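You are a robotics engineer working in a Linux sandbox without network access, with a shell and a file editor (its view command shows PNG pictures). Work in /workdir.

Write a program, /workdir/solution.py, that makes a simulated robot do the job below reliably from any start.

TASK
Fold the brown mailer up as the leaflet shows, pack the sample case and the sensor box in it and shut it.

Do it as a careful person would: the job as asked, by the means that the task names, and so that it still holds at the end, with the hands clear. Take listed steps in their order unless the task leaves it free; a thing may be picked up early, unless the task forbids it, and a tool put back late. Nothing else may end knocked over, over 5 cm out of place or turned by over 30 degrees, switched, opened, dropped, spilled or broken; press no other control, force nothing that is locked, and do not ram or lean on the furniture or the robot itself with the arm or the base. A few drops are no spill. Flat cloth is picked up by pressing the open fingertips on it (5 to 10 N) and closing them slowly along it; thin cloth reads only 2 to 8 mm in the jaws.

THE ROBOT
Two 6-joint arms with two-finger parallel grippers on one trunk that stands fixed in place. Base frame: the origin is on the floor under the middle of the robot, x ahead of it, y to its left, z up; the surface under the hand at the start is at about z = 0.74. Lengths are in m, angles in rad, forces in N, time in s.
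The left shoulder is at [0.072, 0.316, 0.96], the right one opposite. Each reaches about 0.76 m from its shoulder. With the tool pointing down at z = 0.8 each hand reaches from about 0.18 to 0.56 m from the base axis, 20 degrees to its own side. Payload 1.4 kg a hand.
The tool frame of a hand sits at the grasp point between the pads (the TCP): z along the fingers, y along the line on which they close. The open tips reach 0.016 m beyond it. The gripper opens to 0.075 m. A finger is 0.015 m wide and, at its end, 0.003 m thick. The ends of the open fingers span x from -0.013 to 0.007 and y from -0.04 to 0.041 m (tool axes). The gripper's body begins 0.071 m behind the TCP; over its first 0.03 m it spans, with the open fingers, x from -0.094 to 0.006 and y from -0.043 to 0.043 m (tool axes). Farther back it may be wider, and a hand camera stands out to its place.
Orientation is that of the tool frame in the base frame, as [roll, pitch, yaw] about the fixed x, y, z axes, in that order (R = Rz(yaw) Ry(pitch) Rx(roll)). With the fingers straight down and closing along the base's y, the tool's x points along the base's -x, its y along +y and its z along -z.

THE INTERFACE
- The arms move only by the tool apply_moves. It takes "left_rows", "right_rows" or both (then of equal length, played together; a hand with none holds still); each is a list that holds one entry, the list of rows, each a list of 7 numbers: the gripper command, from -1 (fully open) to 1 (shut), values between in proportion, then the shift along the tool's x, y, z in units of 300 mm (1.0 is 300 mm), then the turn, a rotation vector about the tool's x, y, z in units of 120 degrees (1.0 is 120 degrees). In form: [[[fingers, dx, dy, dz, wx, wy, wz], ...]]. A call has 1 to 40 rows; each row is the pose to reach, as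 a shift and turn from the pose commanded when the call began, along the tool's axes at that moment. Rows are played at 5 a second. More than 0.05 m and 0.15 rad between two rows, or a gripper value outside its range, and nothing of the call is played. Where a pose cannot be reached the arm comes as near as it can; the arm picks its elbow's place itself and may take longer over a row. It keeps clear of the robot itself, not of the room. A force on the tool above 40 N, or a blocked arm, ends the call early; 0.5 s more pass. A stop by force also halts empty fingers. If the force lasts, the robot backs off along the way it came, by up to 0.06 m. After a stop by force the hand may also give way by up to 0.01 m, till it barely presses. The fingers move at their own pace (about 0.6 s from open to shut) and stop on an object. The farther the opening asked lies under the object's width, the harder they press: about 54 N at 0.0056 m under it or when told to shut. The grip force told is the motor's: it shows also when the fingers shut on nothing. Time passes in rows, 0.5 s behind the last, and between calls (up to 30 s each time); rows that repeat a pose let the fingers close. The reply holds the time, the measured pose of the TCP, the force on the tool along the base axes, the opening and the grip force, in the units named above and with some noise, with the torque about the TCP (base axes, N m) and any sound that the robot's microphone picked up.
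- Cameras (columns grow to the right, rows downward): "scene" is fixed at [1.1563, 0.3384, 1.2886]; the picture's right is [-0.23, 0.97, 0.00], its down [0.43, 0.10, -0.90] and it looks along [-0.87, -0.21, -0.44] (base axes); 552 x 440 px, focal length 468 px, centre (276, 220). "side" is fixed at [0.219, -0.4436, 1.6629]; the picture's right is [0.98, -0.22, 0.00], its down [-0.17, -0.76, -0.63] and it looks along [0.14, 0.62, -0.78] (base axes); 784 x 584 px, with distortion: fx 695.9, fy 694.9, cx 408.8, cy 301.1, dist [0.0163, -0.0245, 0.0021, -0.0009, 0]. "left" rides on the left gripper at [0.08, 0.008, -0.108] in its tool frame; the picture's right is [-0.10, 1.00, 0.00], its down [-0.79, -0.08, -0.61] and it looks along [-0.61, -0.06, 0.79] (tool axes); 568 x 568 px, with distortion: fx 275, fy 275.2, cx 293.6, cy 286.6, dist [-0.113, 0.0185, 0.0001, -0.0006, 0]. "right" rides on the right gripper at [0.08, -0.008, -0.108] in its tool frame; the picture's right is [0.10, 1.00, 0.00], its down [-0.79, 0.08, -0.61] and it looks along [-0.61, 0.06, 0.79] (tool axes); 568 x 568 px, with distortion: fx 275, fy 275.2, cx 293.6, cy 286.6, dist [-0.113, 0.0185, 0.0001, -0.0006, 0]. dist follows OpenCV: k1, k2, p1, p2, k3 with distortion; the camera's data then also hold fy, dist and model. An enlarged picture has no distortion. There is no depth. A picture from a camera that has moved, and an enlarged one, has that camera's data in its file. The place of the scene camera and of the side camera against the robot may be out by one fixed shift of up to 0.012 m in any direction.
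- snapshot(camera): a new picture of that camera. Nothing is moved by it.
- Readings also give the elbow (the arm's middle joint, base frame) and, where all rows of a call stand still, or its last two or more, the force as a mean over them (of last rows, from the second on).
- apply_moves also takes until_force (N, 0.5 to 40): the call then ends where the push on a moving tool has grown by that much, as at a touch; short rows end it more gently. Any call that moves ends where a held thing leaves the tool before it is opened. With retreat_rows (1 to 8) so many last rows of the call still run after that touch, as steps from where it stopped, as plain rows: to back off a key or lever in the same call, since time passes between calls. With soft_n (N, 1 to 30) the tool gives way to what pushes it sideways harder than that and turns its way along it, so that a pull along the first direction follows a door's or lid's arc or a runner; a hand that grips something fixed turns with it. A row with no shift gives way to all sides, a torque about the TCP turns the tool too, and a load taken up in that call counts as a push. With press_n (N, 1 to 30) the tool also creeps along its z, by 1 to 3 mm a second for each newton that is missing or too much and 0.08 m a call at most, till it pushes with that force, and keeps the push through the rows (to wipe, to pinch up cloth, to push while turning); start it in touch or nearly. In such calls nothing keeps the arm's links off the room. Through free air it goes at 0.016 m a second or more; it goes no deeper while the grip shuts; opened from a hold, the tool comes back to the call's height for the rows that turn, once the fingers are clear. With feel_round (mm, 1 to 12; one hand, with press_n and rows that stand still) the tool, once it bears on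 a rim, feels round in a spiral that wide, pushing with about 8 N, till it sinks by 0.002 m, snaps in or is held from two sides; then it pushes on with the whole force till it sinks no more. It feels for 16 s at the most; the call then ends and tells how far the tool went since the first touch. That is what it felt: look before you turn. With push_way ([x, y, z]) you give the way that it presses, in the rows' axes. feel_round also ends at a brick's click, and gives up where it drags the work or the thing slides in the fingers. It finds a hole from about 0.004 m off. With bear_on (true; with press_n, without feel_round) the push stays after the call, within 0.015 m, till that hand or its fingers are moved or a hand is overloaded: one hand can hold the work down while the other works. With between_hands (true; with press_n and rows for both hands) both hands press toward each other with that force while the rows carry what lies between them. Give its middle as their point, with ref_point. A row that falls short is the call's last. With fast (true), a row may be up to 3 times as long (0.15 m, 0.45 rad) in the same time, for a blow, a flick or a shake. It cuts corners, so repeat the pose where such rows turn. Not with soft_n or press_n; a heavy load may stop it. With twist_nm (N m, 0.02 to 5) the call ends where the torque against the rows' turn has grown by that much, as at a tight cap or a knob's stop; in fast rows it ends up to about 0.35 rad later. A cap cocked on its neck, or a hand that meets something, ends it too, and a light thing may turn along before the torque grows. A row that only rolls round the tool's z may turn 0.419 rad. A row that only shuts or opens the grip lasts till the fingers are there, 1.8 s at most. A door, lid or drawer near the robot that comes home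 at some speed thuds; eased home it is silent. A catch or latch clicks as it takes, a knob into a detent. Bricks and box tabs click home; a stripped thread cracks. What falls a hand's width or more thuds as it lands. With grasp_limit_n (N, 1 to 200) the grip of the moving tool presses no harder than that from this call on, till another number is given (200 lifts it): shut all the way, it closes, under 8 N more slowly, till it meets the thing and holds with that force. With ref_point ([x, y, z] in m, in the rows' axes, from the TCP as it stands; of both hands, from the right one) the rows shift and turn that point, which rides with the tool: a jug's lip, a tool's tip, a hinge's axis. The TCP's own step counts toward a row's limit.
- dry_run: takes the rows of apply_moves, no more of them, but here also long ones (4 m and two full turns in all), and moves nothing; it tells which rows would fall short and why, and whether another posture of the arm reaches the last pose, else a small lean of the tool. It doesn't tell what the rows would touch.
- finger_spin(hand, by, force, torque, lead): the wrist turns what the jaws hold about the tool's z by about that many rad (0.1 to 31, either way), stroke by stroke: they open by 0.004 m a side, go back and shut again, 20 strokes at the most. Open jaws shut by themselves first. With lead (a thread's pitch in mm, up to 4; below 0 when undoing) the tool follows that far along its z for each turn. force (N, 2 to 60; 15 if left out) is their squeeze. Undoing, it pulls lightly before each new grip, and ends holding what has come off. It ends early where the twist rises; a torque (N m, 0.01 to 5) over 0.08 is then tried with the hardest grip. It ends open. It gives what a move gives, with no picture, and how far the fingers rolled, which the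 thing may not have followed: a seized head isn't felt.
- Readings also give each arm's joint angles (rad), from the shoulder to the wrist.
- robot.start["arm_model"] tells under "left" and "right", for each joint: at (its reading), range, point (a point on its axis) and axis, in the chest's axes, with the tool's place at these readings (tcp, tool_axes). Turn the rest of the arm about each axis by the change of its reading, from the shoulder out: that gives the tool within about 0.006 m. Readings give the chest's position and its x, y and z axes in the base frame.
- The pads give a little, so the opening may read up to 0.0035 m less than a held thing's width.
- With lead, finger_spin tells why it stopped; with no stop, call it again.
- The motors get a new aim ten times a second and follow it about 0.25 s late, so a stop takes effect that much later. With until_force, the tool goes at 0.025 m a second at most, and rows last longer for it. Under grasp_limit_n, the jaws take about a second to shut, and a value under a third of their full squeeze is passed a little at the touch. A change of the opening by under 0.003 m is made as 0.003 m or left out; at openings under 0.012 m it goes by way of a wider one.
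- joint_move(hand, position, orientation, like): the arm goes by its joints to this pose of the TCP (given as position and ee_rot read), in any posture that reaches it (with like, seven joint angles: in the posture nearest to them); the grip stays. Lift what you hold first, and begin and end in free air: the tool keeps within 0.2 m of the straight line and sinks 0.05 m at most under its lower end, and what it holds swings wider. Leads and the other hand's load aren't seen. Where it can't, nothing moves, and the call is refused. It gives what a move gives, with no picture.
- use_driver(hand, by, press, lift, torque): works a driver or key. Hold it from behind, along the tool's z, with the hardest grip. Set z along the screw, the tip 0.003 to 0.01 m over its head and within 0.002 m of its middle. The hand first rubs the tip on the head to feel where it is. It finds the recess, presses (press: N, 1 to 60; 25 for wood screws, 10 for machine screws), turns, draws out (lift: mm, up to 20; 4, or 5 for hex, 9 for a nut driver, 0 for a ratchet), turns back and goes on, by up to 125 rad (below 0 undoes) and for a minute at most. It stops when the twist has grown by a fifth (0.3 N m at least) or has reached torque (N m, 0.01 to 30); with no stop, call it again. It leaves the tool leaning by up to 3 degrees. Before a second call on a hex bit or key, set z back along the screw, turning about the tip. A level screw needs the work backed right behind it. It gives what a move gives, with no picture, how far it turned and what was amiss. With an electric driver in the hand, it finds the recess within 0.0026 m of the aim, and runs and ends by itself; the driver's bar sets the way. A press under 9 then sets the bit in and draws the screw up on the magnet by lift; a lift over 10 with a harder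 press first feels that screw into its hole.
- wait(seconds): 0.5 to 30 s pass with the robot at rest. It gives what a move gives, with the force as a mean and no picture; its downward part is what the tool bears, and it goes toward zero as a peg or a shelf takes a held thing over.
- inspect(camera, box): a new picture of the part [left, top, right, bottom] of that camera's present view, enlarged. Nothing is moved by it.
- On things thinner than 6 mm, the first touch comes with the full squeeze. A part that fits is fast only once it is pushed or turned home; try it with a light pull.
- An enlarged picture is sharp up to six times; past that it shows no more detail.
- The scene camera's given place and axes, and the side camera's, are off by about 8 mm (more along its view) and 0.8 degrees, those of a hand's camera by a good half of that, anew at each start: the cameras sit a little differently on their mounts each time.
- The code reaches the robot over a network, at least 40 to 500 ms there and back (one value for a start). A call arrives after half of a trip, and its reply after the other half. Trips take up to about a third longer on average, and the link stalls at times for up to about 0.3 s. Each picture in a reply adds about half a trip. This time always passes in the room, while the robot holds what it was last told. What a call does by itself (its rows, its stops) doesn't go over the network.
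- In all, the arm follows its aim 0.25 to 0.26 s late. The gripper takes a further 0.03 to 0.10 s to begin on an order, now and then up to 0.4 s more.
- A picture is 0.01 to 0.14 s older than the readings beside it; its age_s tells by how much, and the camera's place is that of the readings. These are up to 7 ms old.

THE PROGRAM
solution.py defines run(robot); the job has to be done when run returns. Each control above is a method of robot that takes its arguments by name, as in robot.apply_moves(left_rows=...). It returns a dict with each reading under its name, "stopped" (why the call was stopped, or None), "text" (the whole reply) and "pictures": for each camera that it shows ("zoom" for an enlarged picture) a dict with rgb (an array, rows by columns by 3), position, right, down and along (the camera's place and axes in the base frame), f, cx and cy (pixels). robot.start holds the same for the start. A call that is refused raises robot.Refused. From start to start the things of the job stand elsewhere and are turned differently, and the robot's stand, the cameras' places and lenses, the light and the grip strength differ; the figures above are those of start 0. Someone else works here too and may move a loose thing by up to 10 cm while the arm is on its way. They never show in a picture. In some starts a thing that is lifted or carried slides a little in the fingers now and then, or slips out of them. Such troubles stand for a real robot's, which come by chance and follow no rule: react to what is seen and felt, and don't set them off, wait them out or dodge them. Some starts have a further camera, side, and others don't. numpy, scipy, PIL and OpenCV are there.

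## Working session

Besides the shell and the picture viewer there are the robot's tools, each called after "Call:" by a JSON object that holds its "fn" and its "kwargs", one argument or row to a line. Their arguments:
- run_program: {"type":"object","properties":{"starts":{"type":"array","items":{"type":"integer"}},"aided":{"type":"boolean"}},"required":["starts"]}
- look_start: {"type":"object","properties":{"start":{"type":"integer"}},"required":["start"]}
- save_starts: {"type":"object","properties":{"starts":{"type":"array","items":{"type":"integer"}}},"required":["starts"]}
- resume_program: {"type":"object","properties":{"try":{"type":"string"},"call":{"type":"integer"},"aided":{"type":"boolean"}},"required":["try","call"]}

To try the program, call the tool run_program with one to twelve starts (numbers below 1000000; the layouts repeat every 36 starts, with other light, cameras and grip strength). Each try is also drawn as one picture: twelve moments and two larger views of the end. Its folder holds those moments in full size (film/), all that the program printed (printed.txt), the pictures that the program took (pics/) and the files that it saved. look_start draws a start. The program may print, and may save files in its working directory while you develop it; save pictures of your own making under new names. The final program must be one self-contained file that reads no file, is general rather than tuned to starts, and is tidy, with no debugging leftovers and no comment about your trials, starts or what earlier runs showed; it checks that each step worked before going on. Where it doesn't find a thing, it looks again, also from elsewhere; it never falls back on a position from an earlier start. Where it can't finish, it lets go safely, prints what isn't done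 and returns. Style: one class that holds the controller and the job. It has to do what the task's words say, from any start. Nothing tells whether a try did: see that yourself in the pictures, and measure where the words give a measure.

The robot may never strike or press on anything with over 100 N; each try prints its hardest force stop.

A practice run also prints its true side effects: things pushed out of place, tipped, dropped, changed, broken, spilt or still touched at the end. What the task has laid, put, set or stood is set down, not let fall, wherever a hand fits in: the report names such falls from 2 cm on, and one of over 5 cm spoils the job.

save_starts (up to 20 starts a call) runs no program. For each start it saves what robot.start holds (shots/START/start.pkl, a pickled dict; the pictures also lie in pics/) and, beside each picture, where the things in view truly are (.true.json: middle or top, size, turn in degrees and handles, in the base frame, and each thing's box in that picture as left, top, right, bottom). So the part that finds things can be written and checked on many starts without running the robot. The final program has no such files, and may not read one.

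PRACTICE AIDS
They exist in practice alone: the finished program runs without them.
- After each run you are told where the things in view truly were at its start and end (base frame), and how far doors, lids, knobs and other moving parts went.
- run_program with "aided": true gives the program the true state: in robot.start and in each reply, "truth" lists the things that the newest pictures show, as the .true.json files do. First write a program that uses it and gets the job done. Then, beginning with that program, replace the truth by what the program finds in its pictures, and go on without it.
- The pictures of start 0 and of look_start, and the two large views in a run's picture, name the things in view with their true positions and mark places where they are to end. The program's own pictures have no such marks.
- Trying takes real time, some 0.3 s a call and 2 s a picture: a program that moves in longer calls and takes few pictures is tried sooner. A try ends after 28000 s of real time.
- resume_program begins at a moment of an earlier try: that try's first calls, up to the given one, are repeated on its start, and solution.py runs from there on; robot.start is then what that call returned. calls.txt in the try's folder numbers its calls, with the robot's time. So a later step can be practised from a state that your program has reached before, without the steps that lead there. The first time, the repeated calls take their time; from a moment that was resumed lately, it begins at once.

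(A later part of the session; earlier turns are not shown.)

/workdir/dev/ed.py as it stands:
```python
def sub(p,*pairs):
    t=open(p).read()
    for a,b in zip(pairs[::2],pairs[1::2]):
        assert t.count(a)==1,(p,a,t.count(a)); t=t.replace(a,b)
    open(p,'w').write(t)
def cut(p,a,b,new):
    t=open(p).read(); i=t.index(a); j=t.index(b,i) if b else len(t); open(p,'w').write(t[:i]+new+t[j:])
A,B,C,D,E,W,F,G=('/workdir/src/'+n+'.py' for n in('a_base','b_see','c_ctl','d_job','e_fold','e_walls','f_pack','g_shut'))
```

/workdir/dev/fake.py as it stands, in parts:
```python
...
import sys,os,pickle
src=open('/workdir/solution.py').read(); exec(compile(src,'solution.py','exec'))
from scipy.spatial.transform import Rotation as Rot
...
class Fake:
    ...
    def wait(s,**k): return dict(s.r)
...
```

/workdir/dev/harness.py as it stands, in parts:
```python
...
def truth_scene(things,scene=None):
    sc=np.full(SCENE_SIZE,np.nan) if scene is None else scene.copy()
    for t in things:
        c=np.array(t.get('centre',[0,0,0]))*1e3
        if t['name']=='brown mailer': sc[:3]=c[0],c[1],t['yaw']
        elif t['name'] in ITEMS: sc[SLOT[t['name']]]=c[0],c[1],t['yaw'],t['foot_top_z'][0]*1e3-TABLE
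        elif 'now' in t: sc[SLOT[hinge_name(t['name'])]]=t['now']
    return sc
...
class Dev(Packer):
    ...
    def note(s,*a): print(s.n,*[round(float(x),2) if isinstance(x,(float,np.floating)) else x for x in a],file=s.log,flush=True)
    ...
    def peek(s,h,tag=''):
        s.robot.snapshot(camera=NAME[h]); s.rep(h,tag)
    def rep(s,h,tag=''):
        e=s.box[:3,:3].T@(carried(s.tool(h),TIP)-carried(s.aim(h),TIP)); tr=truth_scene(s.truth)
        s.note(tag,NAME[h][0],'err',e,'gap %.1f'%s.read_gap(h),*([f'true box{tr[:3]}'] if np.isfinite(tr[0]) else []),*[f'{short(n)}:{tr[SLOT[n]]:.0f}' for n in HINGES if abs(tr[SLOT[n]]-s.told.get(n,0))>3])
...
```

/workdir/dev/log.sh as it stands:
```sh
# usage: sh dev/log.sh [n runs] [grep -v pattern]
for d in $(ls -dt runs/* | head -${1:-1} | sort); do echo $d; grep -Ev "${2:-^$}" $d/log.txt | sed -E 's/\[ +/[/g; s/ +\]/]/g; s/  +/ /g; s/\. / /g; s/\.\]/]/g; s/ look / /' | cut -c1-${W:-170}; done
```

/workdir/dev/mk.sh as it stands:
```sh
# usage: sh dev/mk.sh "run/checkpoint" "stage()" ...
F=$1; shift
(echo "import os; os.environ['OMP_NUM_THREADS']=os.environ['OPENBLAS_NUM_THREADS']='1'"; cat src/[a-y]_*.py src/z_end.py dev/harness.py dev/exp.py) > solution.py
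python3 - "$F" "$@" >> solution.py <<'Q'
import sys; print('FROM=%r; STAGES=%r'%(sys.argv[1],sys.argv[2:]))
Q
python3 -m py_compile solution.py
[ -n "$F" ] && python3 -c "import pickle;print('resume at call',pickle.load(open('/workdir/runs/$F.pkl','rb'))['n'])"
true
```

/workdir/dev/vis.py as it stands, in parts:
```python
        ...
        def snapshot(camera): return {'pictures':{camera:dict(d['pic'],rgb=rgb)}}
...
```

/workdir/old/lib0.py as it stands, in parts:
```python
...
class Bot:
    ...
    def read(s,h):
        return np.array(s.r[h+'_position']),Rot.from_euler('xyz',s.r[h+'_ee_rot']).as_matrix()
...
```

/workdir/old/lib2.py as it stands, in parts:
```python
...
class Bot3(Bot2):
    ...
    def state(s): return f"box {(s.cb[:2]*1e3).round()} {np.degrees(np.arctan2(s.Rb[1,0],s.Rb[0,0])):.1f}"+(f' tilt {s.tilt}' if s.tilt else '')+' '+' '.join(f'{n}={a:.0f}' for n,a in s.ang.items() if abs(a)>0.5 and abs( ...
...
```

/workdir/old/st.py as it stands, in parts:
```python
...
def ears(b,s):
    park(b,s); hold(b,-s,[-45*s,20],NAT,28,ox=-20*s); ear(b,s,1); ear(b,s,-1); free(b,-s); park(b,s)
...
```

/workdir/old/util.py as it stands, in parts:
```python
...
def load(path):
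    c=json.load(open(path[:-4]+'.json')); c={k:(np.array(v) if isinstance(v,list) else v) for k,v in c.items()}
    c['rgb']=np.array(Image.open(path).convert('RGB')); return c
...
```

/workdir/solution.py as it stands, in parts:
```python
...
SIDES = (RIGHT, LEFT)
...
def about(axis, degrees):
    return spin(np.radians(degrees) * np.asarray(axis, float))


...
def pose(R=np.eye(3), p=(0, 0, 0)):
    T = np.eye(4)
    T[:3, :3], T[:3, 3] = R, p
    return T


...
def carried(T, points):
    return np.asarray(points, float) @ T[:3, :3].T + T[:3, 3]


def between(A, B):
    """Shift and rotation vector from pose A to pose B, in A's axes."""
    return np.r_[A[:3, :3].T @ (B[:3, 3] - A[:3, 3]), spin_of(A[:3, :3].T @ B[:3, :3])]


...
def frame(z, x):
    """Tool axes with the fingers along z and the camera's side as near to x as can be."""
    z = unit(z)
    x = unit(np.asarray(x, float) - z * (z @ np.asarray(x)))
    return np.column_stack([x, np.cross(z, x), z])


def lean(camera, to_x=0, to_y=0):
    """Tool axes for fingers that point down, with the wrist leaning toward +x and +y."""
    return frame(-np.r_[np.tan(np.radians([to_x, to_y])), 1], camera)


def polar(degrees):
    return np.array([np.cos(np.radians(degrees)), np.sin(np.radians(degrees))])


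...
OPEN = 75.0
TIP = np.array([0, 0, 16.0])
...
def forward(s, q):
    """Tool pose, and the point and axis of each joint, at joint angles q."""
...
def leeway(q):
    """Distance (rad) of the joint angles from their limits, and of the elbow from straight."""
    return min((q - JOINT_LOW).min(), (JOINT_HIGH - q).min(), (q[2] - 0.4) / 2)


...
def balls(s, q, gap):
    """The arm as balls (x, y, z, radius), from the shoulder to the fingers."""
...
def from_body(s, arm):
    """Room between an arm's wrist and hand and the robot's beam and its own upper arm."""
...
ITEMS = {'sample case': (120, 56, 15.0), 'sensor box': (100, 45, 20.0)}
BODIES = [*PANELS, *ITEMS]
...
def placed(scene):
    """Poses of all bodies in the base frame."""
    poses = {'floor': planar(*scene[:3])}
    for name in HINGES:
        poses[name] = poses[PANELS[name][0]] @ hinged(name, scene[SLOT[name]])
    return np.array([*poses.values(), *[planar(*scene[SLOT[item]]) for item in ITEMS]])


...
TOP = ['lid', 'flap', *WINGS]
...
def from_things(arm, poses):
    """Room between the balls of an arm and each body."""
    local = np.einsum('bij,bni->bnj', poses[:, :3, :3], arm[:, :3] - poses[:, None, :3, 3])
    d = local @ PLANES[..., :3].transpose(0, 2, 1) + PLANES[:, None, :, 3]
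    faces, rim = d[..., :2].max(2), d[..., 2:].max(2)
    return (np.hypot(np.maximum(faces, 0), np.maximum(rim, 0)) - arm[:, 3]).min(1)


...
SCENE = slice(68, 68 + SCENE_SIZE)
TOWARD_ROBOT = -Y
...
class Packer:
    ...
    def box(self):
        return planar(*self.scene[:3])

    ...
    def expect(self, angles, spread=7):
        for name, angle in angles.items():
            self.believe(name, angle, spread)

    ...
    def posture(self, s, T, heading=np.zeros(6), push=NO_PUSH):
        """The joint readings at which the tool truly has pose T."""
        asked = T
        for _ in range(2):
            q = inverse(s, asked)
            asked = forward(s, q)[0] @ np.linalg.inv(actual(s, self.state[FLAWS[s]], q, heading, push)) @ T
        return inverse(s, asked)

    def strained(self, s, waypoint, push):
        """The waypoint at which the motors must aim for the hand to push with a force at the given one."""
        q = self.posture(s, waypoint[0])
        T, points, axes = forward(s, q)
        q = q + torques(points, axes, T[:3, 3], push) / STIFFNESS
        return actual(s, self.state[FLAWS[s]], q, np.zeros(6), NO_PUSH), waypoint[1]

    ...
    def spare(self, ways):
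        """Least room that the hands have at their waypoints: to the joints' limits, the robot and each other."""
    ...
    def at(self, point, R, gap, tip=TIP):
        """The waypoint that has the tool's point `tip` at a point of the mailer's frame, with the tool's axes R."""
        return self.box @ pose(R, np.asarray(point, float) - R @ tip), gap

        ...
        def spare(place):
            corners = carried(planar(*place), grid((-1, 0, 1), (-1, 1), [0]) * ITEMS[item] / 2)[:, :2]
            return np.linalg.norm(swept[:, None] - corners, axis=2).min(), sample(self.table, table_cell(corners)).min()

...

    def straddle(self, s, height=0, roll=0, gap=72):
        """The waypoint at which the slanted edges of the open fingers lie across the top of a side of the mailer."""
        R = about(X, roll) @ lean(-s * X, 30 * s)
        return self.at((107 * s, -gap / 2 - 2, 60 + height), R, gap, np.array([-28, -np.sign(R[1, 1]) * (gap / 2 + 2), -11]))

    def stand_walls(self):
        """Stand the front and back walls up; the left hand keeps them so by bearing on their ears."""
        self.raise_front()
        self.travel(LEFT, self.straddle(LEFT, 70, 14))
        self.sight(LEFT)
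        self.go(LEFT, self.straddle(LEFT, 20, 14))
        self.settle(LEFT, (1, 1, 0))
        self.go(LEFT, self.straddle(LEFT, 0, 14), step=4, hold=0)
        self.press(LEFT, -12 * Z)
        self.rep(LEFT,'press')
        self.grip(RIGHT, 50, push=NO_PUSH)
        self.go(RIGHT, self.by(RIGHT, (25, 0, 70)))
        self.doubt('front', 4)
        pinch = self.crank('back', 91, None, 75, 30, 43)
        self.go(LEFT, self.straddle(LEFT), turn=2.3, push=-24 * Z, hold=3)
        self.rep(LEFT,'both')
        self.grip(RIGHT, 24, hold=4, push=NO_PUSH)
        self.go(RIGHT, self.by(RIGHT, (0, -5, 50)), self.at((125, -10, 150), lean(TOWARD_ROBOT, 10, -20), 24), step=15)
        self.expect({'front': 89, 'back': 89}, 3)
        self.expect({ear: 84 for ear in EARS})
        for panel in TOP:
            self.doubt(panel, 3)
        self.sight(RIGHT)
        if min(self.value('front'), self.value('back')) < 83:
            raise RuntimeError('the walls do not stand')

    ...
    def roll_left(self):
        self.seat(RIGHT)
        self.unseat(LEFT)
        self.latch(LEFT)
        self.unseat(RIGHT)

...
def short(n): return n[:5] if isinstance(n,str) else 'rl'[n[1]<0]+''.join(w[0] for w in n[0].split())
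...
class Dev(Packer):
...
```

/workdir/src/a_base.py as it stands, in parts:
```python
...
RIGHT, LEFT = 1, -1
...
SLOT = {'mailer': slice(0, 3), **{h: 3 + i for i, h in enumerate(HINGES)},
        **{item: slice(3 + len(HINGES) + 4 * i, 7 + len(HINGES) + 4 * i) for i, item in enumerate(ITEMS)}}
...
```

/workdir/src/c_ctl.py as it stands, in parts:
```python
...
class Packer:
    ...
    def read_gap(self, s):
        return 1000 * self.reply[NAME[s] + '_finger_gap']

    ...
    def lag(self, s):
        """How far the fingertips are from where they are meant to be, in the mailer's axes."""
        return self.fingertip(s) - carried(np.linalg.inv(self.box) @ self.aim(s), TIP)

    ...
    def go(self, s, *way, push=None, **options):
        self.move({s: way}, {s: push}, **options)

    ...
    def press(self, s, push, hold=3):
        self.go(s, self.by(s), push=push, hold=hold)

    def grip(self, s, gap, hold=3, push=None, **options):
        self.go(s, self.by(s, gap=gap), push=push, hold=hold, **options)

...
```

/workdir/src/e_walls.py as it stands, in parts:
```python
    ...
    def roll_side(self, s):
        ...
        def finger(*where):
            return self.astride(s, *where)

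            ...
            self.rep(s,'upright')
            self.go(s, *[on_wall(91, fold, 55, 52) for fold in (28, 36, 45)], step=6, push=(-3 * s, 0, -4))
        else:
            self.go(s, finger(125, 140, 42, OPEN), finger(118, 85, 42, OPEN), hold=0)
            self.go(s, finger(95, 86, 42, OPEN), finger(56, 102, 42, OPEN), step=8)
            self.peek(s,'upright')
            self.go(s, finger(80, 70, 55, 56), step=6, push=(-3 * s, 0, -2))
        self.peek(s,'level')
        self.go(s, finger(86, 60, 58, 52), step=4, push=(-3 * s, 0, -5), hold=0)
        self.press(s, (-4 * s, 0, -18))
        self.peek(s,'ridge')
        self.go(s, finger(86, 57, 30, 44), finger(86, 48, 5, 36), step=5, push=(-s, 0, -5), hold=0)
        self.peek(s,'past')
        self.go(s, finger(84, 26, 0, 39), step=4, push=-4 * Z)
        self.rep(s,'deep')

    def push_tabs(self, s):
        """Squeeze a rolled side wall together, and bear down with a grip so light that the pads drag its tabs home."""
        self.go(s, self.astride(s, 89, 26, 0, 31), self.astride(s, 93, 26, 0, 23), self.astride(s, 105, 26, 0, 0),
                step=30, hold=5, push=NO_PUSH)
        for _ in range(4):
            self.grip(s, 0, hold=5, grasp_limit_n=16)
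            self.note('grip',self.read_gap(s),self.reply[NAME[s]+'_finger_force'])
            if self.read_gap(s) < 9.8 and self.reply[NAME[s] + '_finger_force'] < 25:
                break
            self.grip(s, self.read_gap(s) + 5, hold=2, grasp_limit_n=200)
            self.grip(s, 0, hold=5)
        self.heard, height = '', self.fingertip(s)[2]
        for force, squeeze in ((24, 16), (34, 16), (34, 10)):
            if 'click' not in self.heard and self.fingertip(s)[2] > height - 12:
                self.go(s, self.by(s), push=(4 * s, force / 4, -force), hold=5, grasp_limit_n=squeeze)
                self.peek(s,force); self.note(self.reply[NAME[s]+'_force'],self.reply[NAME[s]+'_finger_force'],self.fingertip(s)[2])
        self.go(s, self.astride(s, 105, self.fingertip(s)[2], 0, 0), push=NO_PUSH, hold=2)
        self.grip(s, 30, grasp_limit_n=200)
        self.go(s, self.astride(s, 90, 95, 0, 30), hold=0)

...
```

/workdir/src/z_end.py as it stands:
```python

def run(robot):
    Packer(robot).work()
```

```bash
cd /workdir; cat > tmp/t.py <<'E'
import pickle,sys
exec(open('/workdir/solution.py').read())
b=Dev.__new__(Dev); b.__dict__.update(pickle.load(open('/workdir/runs/074_start34/stand_walls.pkl','rb')))
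for X_ in (365,385):
  b.state[SCENE][:3]=X_,0,-90
  for tilt in (58,66):
   for l in (.34,.2,.05,-.1):
    out=[]
    for s in SIDES:
      for F in (18,30):
        R=frame((-s*polar(tilt)[1],l,-polar(tilt)[0]),TOWARD_ROBOT); w=b.at((s*86,-12,60),R,52,TIP-np.sign(s*R[0,1])*26*Y)
        st=b.strained(s,w,b.box[:3,:3]@np.array([-4*s,0,-F])); q=b.posture(s,st[0]); out+=[300*leeway(q),from_body(s,balls(s,q,52))]
    arm=balls(s,b.posture(s,w[0]),52); arm[:,:3]=carried(w[0]@np.linalg.inv(forward(s,b.posture(s,w[0]))[0]),arm[:,:3]); d=from_things(arm,placed(b.scene))
    print(X_,tilt,l,np.array(out).round(),'lid %.0f wing %.0f front %.0f table %.0f'%(d[BODIES.index('lid')],d[BODIES.index(('wing',s))],d[1],(arm[:,2]-arm[:,3]).min()),between(w[0],st[0])*[1,1,1,57,57,57])
E
python3 tmp/t.py
```

```text
365 58 0.34 [132.  14. 125.  -9. 160.  30. 154.  11.] lid 53 wing 9 front 37 table 13 [ 55.   92.6 -10.  -23.3   3.4  -6.6]
365 58 0.2 [175.  34. 169.  16. 206.  51. 200.  35.] lid 46 wing -4 front 41 table 13 [ 39.1  94.4  -0.5 -23.1   1.   -3.2]
365 58 0.05 [231.  60. 228.  47. 228.  76. 261.  65.] lid 36 wing -10 front 45 table 13 [ 20.8  98.7   7.1 -23.3  -0.4   1.6]
365 58 -0.1 [223.  89. 250.  82. 219. 104. 232.  99.] lid 26 wing -2 front 47 table 13 [  2.3 103.6  12.8 -22.8  -0.6   7. ]
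365 66 0.34 [133.  19. 129.   1. 161.  35. 156.  19.] lid 56 wing 16 front 34 table 9 [ 42.8  92.3  -9.1 -22.5  -0.4  -8. ]
365 66 0.2 [173.  37. 168.  22. 203.  53. 199.  40.] lid 48 wing 6 front 40 table 9 [ 29.9  96.2  -2.6 -23.4  -2.4  -4.1]
365 66 0.05 [196.  61. 227.  51. 193.  76. 248.  67.] lid 40 wing -1 front 44 table 9 [ 17.  104.1   1.3 -24.9  -2.    1.6]
365 66 -0.1 [189.  89. 244.  86. 184. 103. 229. 101.] lid 31 wing 0 front 47 table 9 [  5.3 111.6   4.2 -24.8   0.4   8.1]
385 58 0.34 [156.  32. 149.   9. 186.  49. 179.  28.] lid 53 wing 9 front 37 table 13 [ 59.5  96.4  -8.6 -23.5   3.9  -6.9]
385 58 0.2 [202.  53. 195.  34. 233.  69. 226.  53.] lid 46 wing -4 front 41 table 13 [ 43.2  98.5   1.6 -23.3   1.5  -3.5]
385 58 0.05 [231.  79. 255.  65. 227.  95. 253.  83.] lid 36 wing -10 front 45 table 13 [ 24.4 102.9   9.8 -23.4   0.2   1.4]
385 58 -0.1 [223. 108. 235. 101. 213. 123. 216. 118.] lid 26 wing -2 front 47 table 13 [  5.4 108.   16.1 -22.7  -0.1   6.8]
385 66 0.34 [157.  37. 151.  18. 186.  53. 180.  36.] lid 56 wing 16 front 34 table 9 [ 47.8  96.6  -8.4 -22.8  -0.   -8.4]
385 66 0.2 [199.  56. 193.  40. 203.  71. 224.  57.] lid 48 wing 6 front 40 table 9 [ 34.5 100.8  -1.2 -23.6  -1.9  -4.5]
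385 66 0.05 [195.  80. 247.  69. 192.  94. 247.  85.] lid 40 wing -1 front 44 table 9 [ 21.2 108.8   3.3 -25.1  -1.5   1.3]
385 66 -0.1 [189. 108. 232. 104. 184. 122. 213. 119.] lid 31 wing 0 front 47 table 9 [  8.9 116.3   6.9 -24.7   1.    7.9]
```

```bash
cd /workdir; python3 - <<'E'
exec(open('dev/ed.py').read())
cut(W,"        self.go(s, finger(86, 60, 58, 52), step=4","    def push_tabs",'''        self.go(s, finger(93, 63, 55, 52), step=4, push=(-s, 0, -8))
        self.peek(s,'out')
        self.go(s, finger(95, 57, 30, 44), step=5, push=(0, 0, -6))
        self.peek(s,'out2')
        self.go(s, finger(95, 48, 5, 36), step=5, push=(0, 0, -5))
        self.peek(s,'past')
        self.go(s, finger(86, 46, 5, 36), step=4, push=(-2 * s, 0, -5))
        self.peek(s,'in')
        self.go(s, finger(84, 26, 0, 39), step=4, push=-4 * Z)
        self.rep(s,'deep')

''')
E
sh dev/mk.sh 074_start34/stand_walls "roll_right()"
```

```text
resume at call 251
```

Call:
{"fn": "resume_program", "kwargs": {
  "try": "074_start34",
  "call": 251,
  "aided": true
}}

```text
start 34: the program ran to its end; ended at 602 s after 30 calls; force stops 1, the hardest at 44 N; side effects: mailer right inner is still touched; mailer left front ear is still touched; mailer left back ear is still touched; picture: runs/092_start34/film.png
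truly, at the start (base frame, m): brown mailer middle [0.372, 0.141, 0.741], turned -177.0 degrees; sample case middle [0.402, 0.397, 0.749], turned -155.0 degrees; brown mailer inside top [0.372, 0.137, 0.743], turned -177.0 degrees; sensor box middle [0.594, -0.283, 0.75], turned 33.0 degrees; brown mailer front wall middle [0.366, 0.24, 0.741], turned to 0.0 degrees (shut 90.0, open 0.0); brown mailer right front ear middle [0.231, 0.231, 0.741], turned to -0.0 degrees (shut 90.0, open 0.0); brown mailer right outer wall middle [0.231, 0.133, 0.741], turned to -0.0 degrees (shut 90.0, open 0.0); brown mailer right wall top middle [0.195, 0.131, 0.741], turned to -0.0 degrees (shut 90.0, open 0.0); brown mailer left front ear middle [0.501, 0.246, 0.741], turned to -0.0 degrees (shut 90.0, open 0.0); brown mailer back wall middle [0.377, 0.042, 0.741], turned to -0.0 degrees (shut 90.0, open 0.0); brown mailer left outer wall middle [0.513, 0.149, 0.741], turned to 0.0 degrees (shut 90.0, open 0.0); brown mailer right inner wall middle [0.16, 0.129, 0.741], turned to -0.0 degrees (shut 90.0, open 0.0); brown mailer right back ear middle [0.243, 0.036, 0.741], turned to 0.0 degrees (shut 90.0, open 0.0); brown mailer left wall top middle [0.548, 0.151, 0.741], turned to 0.0 degrees (shut 90.0, open 0.0); brown mailer left back ear middle [0.512, 0.051, 0.741], turned to 0.0 degrees (shut 90.0, open 0.0); brown mailer left inner wall middle [0.584, 0.153, 0.741], turned to 0.0 degrees (shut 90.0, open 0.0)
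truly, at the end (base frame, m): brown mailer middle [0.367, -0.005, 0.741], turned -91.0 degrees; sample case middle [0.402, 0.397, 0.749], turned -155.0 degrees; brown mailer inside top [0.371, -0.005, 0.743], turned -91.0 degrees; sensor box middle [0.455, -0.374, 0.75], turned 31.0 degrees; brown mailer right wall top middle [0.365, -0.115, 0.807], turned to 81.5 degrees (shut 90.0, open 0.0); brown mailer right inner wall middle [0.365, -0.08, 0.808], turned to 12.9 degrees (shut 90.0, open 0.0); brown mailer right outer wall middle [0.365, -0.116, 0.774], turned to 85.7 degrees (shut 90.0, open 0.0); brown mailer left front ear middle [0.331, 0.102, 0.774], turned to 86.7 degrees (shut 90.0, open 0.0); brown mailer left back ear middle [0.406, 0.098, 0.773], turned to 91.9 degrees (shut 90.0, open 0.0); brown mailer right back ear middle [0.402, -0.111, 0.773], turned to 89.3 degrees (shut 90.0, open 0.0); brown mailer right front ear middle [0.327, -0.11, 0.774], turned to 89.2 degrees (shut 90.0, open 0.0); brown mailer left outer wall middle [0.37, 0.128, 0.762], turned to 39.2 degrees (shut 90.0, open 0.0); brown mailer right lid wing middle [0.434, -0.128, 0.873], turned to -1.4 degrees (shut 90.0, open 0.0); brown mailer left wall top middle [0.37, 0.156, 0.785], turned to 0.7 degrees (shut 90.0, open 0.0); brown mailer front wall middle [0.299, -0.004, 0.774], turned to 87.9 degrees (shut 90.0, open 0.0); brown mailer back wall middle [0.434, -0.007, 0.774], turned to 89.1 degrees (shut 90.0, open 0.0)
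truly, parts that move: brown mailer front wall turns from 90 (shut) to 0 (open) degrees: 0 at the start, 0 to 92 on the way, 87.9 at the end; brown mailer right front ear turns from 90 (shut) to 0 (open) degrees: -0 at the start, -0 to 90 on the way, 89.2 at the end; brown mailer right outer wall turns from 90 (shut) to 0 (open) degrees: -0 at the start, -0 to 90.4 on the way, 85.7 at the end; brown mailer right wall top turns from 90 (shut) to 0 (open) degrees: -0 at the start, -0 to 81.9 on the way, 81.5 at the end; brown mailer left front ear turns from 90 (shut) to 0 (open) degrees: -0 at the start, -0 to 88.3 on the way, 86.7 at the end; brown mailer back wall turns from 90 (shut) to 0 (open) degrees: -0 at the start, -0 to 92 on the way, 89.1 at the end; brown mailer left outer wall turns from 90 (shut) to 0 (open) degrees: 0 at the start, 0 to 39.2 on the way, 39.2 at the end; brown mailer right inner wall turns from 90 (shut) to 0 (open) degrees: -0 at the start, -0 to 20.6 on the way, 12.9 at the end
 File "solution.py", line 801, in play
    raise RuntimeError('a hand met something: ' + str(stopped))
RuntimeError: a hand met something: stopped in row 4 (right hand): the force on the tool passed its limit at 44 N (the readings are from after the stop); the commanded pose is now the measured one
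```

```bash
cd /workdir; W=130 sh dev/log.sh 1 | head -34 | sed 's/true box[^]]*]//'
```

```text
runs/092_start34
251 == roll_right()
253 r 0.83 d[0.1 0.4 -0.3] box[370.7 -7.1 -91.4] e[4.7 -1.1 -0.4] lo=46!39(-)
256 upright r err [12 3.8 -4.7] gap 50.8  ro:90 rr:13 ri:8 rw:-4 lo:39
258 level r err [1 2.7 1.5] gap 51.2  ro:90 rr:66 ri:14 lo:39
260 out r err [-7 4.1 6.8] gap 51.6  ro:89 rr:72 ri:20 lo:39
262 out2 r err [-8.9 6 13.9] gap 44.0  ro:89 rr:73 ri:20 lo:39
264 past r err [-8.9 4.3 20.5] gap 35.8  ro:89 rr:75 ri:18 lo:39
266 in r err [-0.1 3.8 22.9] gap 35.6  ro:89 rr:75 ri:18 lo:39
267 deep r err [1.8 3.7 39.4] gap 38.0  ro:89 rr:74 ri:18 lo:39
269 grip 0.0 45.2
272 grip 0.0 44.9
275 grip 0.0 43.6
278 grip 0.0 45.0
281 > stopped in row 4 (right hand): the force on the tool passed its limit at 44 N (the readings are from after the stop); the co
281 lf.push_tabs(s)
 ~~~~~~~~~~~~~~^^^
 File "solution.py", line 1633, in push_tabs
 self.go(s, self.by(s), push=(4 * s, force / 4, -force), hold=5, grasp_limit_n=squeeze)
 ~~~~~~~^^^^^^^^^^^^^^^^^^^^^^^^^^^^^^^^^^^^^^^^^^^^^^^^^^^^^^^^^^^^^^^^^^^^^^^^^^^^^^^
 File "solution.py", line 804, in go
 self.move({s: way}, {s: push}, **options)
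 ~~~~~~~~~^^^^^^^^^^^^^^^^^^^^^^^^^^^^^^^^
 File "solution.py", line 764, in move
 self.play(rows, options)
 ~~~~~~~~~^^^^^^^^^^^^^^^
 File "solution.py", line 1750, in play
 Packer.play(s,rows,options)
 ~~~~~~~~~~~^^^^^^^^^^^^^^^^
 File "solution.py", line 801, in play
 raise RuntimeError('a hand met something: ' + str(stopped))
RuntimeError: a hand met something: stopped in row 4 (right hand): the force on the tool passed its limit at 44 N (the readings ar
```

```bash
cd /workdir; ls runs/092_start34/pics | tail; ls runs/091_start34/pics | head -12; python3 - <<'E'
import cv2,glob,numpy as np
a=sorted(glob.glob('/workdir/runs/092_start34/pics/*right.png'))[-5:]; b=sorted(glob.glob('/workdir/runs/091_start34/pics/*right.png'))
print(a,b[:6])
ims=[cv2.imread(f)[150:450,130:480] for f in [a[0],a[1],a[3]]]
cv2.imwrite('tmp/a.png',cv2.resize(np.hstack(ims),None,fx=1.3,fy=1.3))
E
```

```text
302_right.json
302_right.png
304_right.json
304_right.png
306_right.json
306_right.png
308_right.json
308_right.png
310_right.json
310_right.png
295_right.json
295_right.png
297_right.json
297_right.png
302_right.json
302_right.png
305_right.json
305_right.png
307_right.json
307_right.png
312_right.json
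312_right.png
['/workdir/runs/092_start34/pics/302_right.png', '/workdir/runs/092_start34/pics/304_right.png', '/workdir/runs/092_start34/pics/306_right.png', '/workdir/runs/092_start34/pics/308_right.png', '/workdir/runs/092_start34/pics/310_right.png'] ['/workdir/runs/091_start34/pics/295_right.png', '/workdir/runs/091_start34/pics/297_right.png', '/workdir/runs/091_start34/pics/302_right.png', '/workdir/runs/091_start34/pics/305_right.png', '/workdir/runs/091_start34/pics/307_right.png', '/workdir/runs/091_start34/pics/312_right.png']
```

View /workdir/tmp/a.png

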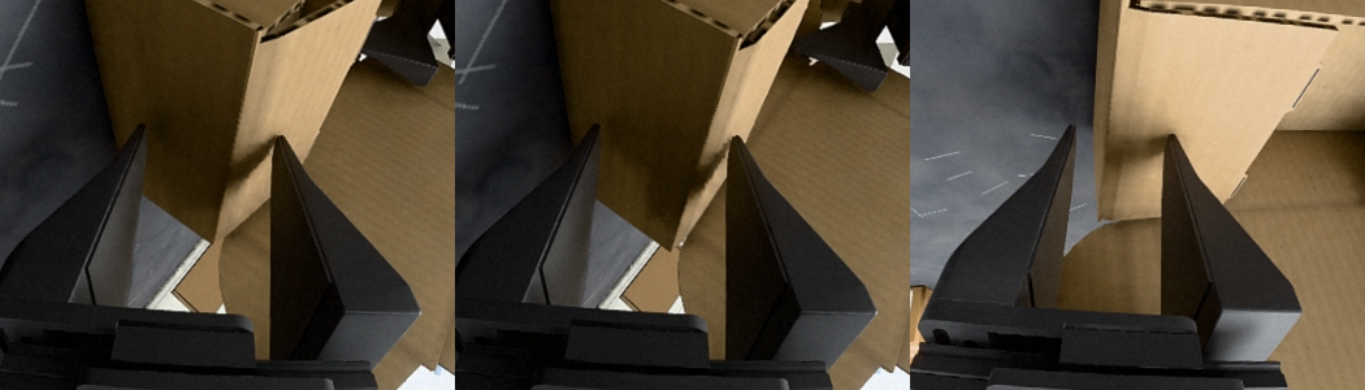

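```bash
cd /workdir; python3 - <<'E'
exec(open('dev/ed.py').read())
cut(W,"        self.go(s, finger(93, 63, 55, 52)","    def push_tabs",'''        self.go(s, finger(86, 60, 58, 52), step=4, push=(-3 * s, 0, -5), hold=0)
        self.press(s, (-4 * s, 0, -14))
        self.peek(s,'ridge')
        self.go(s, finger(86, 57, 30, 44), finger(86, 48, 5, 36), step=5, push=(-s, 0, -5), hold=0)
        self.peek(s,'past')
        self.go(s, finger(84, 26, 0, 39), step=4, push=-4 * Z)
        self.rep(s,'deep')

''')
E
cat > dev/exp.py <<'E'

def true(self,*names):
    tr=truth_scene(self.truth); return [round(float(tr[SLOT[n]]),1) for n in names]
def widen(self):
    self.grip(LEFT,75,hold=3)
    for _ in range(2):
        self.robot.snapshot(camera='right'); self.note(true(self,'front','back',('back ear',-1),('front ear',-1)),self.read_gap(LEFT),self.lag(LEFT)); self.robot.wait(seconds=5)
Dev.widen=widen
E
sh dev/mk.sh 074_start34/stand_walls "widen()" "roll_right()"
```

```text
resume at call 251
```

Call:
{"fn": "resume_program", "kwargs": {
  "try": "074_start34",
  "call": 251,
  "aided": true
}}

```text
start 34: the program ran to its end; ended at 619 s after 36 calls; force stops 0; side effects: mailer left front ear is still touched; mailer left back ear is still touched; picture: runs/093_start34/film.png
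truly, at the start (base frame, m): brown mailer middle [0.372, 0.141, 0.741], turned -177.0 degrees; sample case middle [0.402, 0.397, 0.749], turned -155.0 degrees; brown mailer inside top [0.372, 0.137, 0.743], turned -177.0 degrees; sensor box middle [0.594, -0.283, 0.75], turned 33.0 degrees; brown mailer front wall middle [0.366, 0.24, 0.741], turned to 0.0 degrees (shut 90.0, open 0.0); brown mailer right front ear middle [0.231, 0.231, 0.741], turned to -0.0 degrees (shut 90.0, open 0.0); brown mailer right outer wall middle [0.231, 0.133, 0.741], turned to -0.0 degrees (shut 90.0, open 0.0); brown mailer right wall top middle [0.195, 0.131, 0.741], turned to -0.0 degrees (shut 90.0, open 0.0); brown mailer left front ear middle [0.501, 0.246, 0.741], turned to -0.0 degrees (shut 90.0, open 0.0); brown mailer back wall middle [0.377, 0.042, 0.741], turned to -0.0 degrees (shut 90.0, open 0.0); brown mailer left outer wall middle [0.513, 0.149, 0.741], turned to 0.0 degrees (shut 90.0, open 0.0); brown mailer right inner wall middle [0.16, 0.129, 0.741], turned to -0.0 degrees (shut 90.0, open 0.0); brown mailer right back ear middle [0.243, 0.036, 0.741], turned to 0.0 degrees (shut 90.0, open 0.0); brown mailer left wall top middle [0.548, 0.151, 0.741], turned to 0.0 degrees (shut 90.0, open 0.0); brown mailer left back ear middle [0.512, 0.051, 0.741], turned to 0.0 degrees (shut 90.0, open 0.0); brown mailer left inner wall middle [0.584, 0.153, 0.741], turned to 0.0 degrees (shut 90.0, open 0.0)
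truly, at the end (base frame, m): brown mailer middle [0.368, -0.006, 0.742], turned -91.0 degrees; sample case middle [0.402, 0.397, 0.749], turned -155.0 degrees; brown mailer inside top [0.372, -0.006, 0.743], turned -91.0 degrees; sensor box middle [0.455, -0.374, 0.75], turned 31.0 degrees; brown mailer left front ear middle [0.333, 0.102, 0.773], turned to 85.4 degrees (shut 90.0, open 0.0); brown mailer left back ear middle [0.406, 0.096, 0.772], turned to 93.3 degrees (shut 90.0, open 0.0); brown mailer left outer wall middle [0.371, 0.127, 0.762], turned to 39.1 degrees (shut 90.0, open 0.0); brown mailer left wall top middle [0.372, 0.155, 0.785], turned to 0.7 degrees (shut 90.0, open 0.0); brown mailer right lid wing middle [0.43, -0.129, 0.873], turned to -1.4 degrees (shut 90.0, open 0.0); brown mailer front wall middle [0.301, -0.005, 0.774], turned to 89.3 degrees (shut 90.0, open 0.0); brown mailer back wall middle [0.433, -0.008, 0.774], turned to 91.2 degrees (shut 90.0, open 0.0); brown mailer left lid wing middle [0.435, 0.113, 0.873], turned to 0.3 degrees (shut 90.0, open 0.0); brown mailer right wall top middle [0.365, -0.111, 0.806], turned to 94.9 degrees (shut 90.0, open 0.0); brown mailer left inner wall middle [0.372, 0.182, 0.808], turned to 0.8 degrees (shut 90.0, open 0.0); brown mailer lid middle [0.432, -0.008, 0.871], turned to -0.9 degrees (shut 90.0, open 0.0); brown mailer right outer wall middle [0.365, -0.115, 0.774], turned to 89.6 degrees (shut 90.0, open 0.0)
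truly, parts that move: brown mailer front wall turns from 90 (shut) to 0 (open) degrees: 0 at the start, 0 to 92 on the way, 89.3 at the end; brown mailer right front ear turns from 90 (shut) to 0 (open) degrees: -0 at the start, -0 to 90.1 on the way, 89.6 at the end; brown mailer right outer wall turns from 90 (shut) to 0 (open) degrees: -0 at the start, -0 to 90.4 on the way, 89.6 at the end; brown mailer right wall top turns from 90 (shut) to 0 (open) degrees: -0 at the start, -0 to 100.1 on the way, 94.9 at the end; brown mailer left front ear turns from 90 (shut) to 0 (open) degrees: -0 at the start, -0 to 88.2 on the way, 85.4 at the end; brown mailer back wall turns from 90 (shut) to 0 (open) degrees: -0 at the start, -0 to 91.9 on the way, 91.2 at the end; brown mailer left outer wall turns from 90 (shut) to 0 (open) degrees: 0 at the start, 0 to 39.1 on the way, 39.1 at the end; brown mailer right inner wall turns from 90 (shut) to 0 (open) degrees: -0 at the start, -0 to 106.1 on the way, 85.5 at the end
```

```bash
cd /workdir; W=130 sh dev/log.sh 1 | head -24 | sed 's/true box[^]]*]//'
```

```text
runs/093_start34
251 == widen()
253 [90.3, 91.3, 96.0, 87.4] 74.2 [7 -5.8 0.1]
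255 [90.3, 91.3, 96.0, 87.3] 74.2 [7 -5.8 0.1]
256 CHECKPOINT widen t 552.5 real 15 cpu 0
256 == roll_right()
258 r 0.80 d[-0.3 1.1 -0.4] box[370.1 -7.4 -91.5] e[4.1 -1.4 -0.5] lo=45!39(-)
261 upright r err [11.9 5.1 -4.7] gap 50.8  front:90 ro:90 rr:12 ri:7 lo:39
263 level r err [1 3.8 1.1] gap 51.2  front:90 ro:90 rr:67 ri:13 lo:39
266 ridge r err [-0.5 -2 -3.5] gap 51.8  front:90 ro:90 rr:100 ri:20 lo:39
268 past r err [-12 0.5 -1.2] gap 36.2  front:90 ro:90 rr:100 ri:28 lo:39
269 deep r err [-6.1 -2.6 -3.7] gap 39.2  front:90 ro:90 rr:99 ri:54 lo:39
271 grip 16.8 15.8
274 grip 9.0 20.2
275 > heard: click, click
276 24 r err [0.3 -1.7 -5.6] gap 9.0  front:89 ro:90 rr:80 ri:100 lo:39
276 [-3.6, 4.3, 21.8] 18.4 20.45
284 seat r err [-1.6 -6.2 -2.2] gap 64.0  front:89 ro:90 rr:95 ri:86 lo:39
284 [-1.1, 0.8, 28.3]
287 r 0.64 d[-0.2 3.2 -0.4] box[367.4 -7.9 -91.9] e[-0.6 -1.9 -0.9] front=92(0.5) ro=90(-) rr=90!95(0.7) ri=90(-) lo=47!39(-)
287 CHECKPOINT roll_right t 618.6 real 91 cpu 2
```

```bash
cd /workdir; python3 - <<'E'
exec(open('dev/ed.py').read())
sub(W,"def straddle(self, s, height=0, roll=0, gap=72):","def straddle(self, s, height=0, roll=0, gap=68):",
"""        self.expect({'front': 89, 'back': 89}, 3)
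""","""        self.grip(LEFT, OPEN)
        self.expect({'front': 89, 'back': 90}, 2)
""",
'''"""Stand the front and back walls up; the left hand keeps them so by bearing on their ears."""''','''"""Stand the front and back walls up; the left hand keeps them so by bearing on their ears.

        It then spreads its fingers a little, so that the walls don't lean into the way of the side wall.
        """''')
E
cat > tmp/t.py <<'E'
import pickle,sys
exec(open('/workdir/solution.py').read())
b=Dev.__new__(Dev); b.__dict__.update(pickle.load(open('/workdir/runs/091_start34/roll_left.pkl','rb')))
b.state[SCENE][:3]=368,0,-90
for n in TOP: b.state[SCENE][SLOT[n]]=0
b.state[SCENE][SLOT['front']]=b.state[SCENE][SLOT['back']]=89.3
for item,s,opts in (('sample case',-1,((-23,8),(-23,11),(-23,14),(1,-5),(1,-11))),('sensor box',1,((36,-14),(36,-18),(36,-22),(33,-18)))):
  w=ITEMS[item][1]
  for y,tilt in opts:
   for flip in SIDES:
    e=np.array([0,np.sign(tilt)*w/2,0])
    T=b.box@pose(p=(0,y,3))@pose(p=e)@pose(about(X,-tilt))@pose(p=-e)@pose(lean(flip*X),np.array([0,0,5])-lean(flip*X)@TIP)
    q=b.posture(s,T); arm=balls(s,q,w+7); arm[:,:3]=carried(T@np.linalg.inv(forward(s,q)[0]),arm[:,:3]); d=from_things(arm,placed(b.scene))
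    print(item[:6],y,tilt,flip,'spare %.0f'%b.spare({s:[(T,w)]}),{short(n):round(x) for n,x in zip(BODIES,d) if x<14 and n!='floor'})
E
python3 tmp/t.py
```

```text
sample -23 8 1 spare -52 {'front': 3, 'lid': -33, 'flap': -21, 'lo': 13, 'lr': 8, 'li': 8}
sample -23 8 -1 spare 120 {'front': 3, 'lid': -23, 'flap': -19, 'ro': 14, 'rr': 9, 'ri': 8, 'rw': -25}
sample -23 11 1 spare -46 {'front': 6, 'lid': -28, 'flap': -20, 'lbe': 14, 'lo': 13, 'lr': 7, 'li': 7}
sample -23 11 -1 spare 107 {'front': 6, 'lid': -30, 'flap': -19, 'rbe': 14, 'ro': 13, 'rr': 8, 'ri': 7, 'rw': -34}
sample -23 14 1 spare -40 {'front': 9, 'lid': -33, 'flap': -30, 'lbe': 12, 'lo': 12, 'lr': 6, 'li': 6}
sample -23 14 -1 spare 83 {'front': 9, 'lid': -28, 'flap': -26, 'rbe': 12, 'ro': 12, 'rr': 7, 'ri': 6, 'rw': -25}
sample 1 -5 1 spare -62 {'front': 7, 'lid': -12, 'flap': -12, 'lr': 9, 'li': 9}
sample 1 -5 -1 spare 147 {'front': 7, 'lid': -3, 'flap': -2, 'rr': 9, 'ri': 9, 'rw': -3}
sample 1 -11 1 spare -71 {'front': -1, 'lid': 10, 'flap': 10, 'lfe': 13, 'lo': 13, 'lr': 7, 'li': 7}
sample 1 -11 -1 spare 143 {'front': -1, 'rfe': 13, 'ro': 13, 'rr': 8, 'ri': 7}
sensor 36 -14 1 spare 163 {'back': 1, 'lid': -7, 'flap': -6, 'lo': 12, 'lr': 6, 'li': 6, 'lw': -4}
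sensor 36 -14 -1 spare -62 {'back': 1, 'lid': -14, 'flap': -16, 'ro': 12, 'rr': 7, 'ri': 6, 'rw': 6}
sensor 36 -18 1 spare 152 {'back': 3, 'lid': 5, 'flap': 8, 'lfe': 11, 'lo': 11, 'lr': 5, 'li': 5, 'lw': 10}
sensor 36 -18 -1 spare -67 {'back': 3, 'lid': 0, 'flap': -1, 'rfe': 11, 'ro': 11, 'rr': 6, 'ri': 5, 'rw': 11}
sensor 36 -22 1 spare 137 {'back': 5, 'lid': 10, 'lfe': 9, 'lo': 10, 'lr': 4, 'li': 3}
sensor 36 -22 -1 spare -70 {'back': 5, 'lid': 10, 'flap': 14, 'rfe': 9, 'ro': 10, 'rr': 5, 'ri': 4}
sensor 33 -18 1 spare 149 {'back': 6, 'lid': 8, 'flap': 12, 'lfe': 11, 'lo': 11, 'lr': 5, 'li': 5, 'lw': 13}
sensor 33 -18 -1 spare -68 {'back': 6, 'lid': 3, 'flap': 2, 'rfe': 11, 'ro': 11, 'rr': 6, 'ri': 5, 'rw': 14}
```

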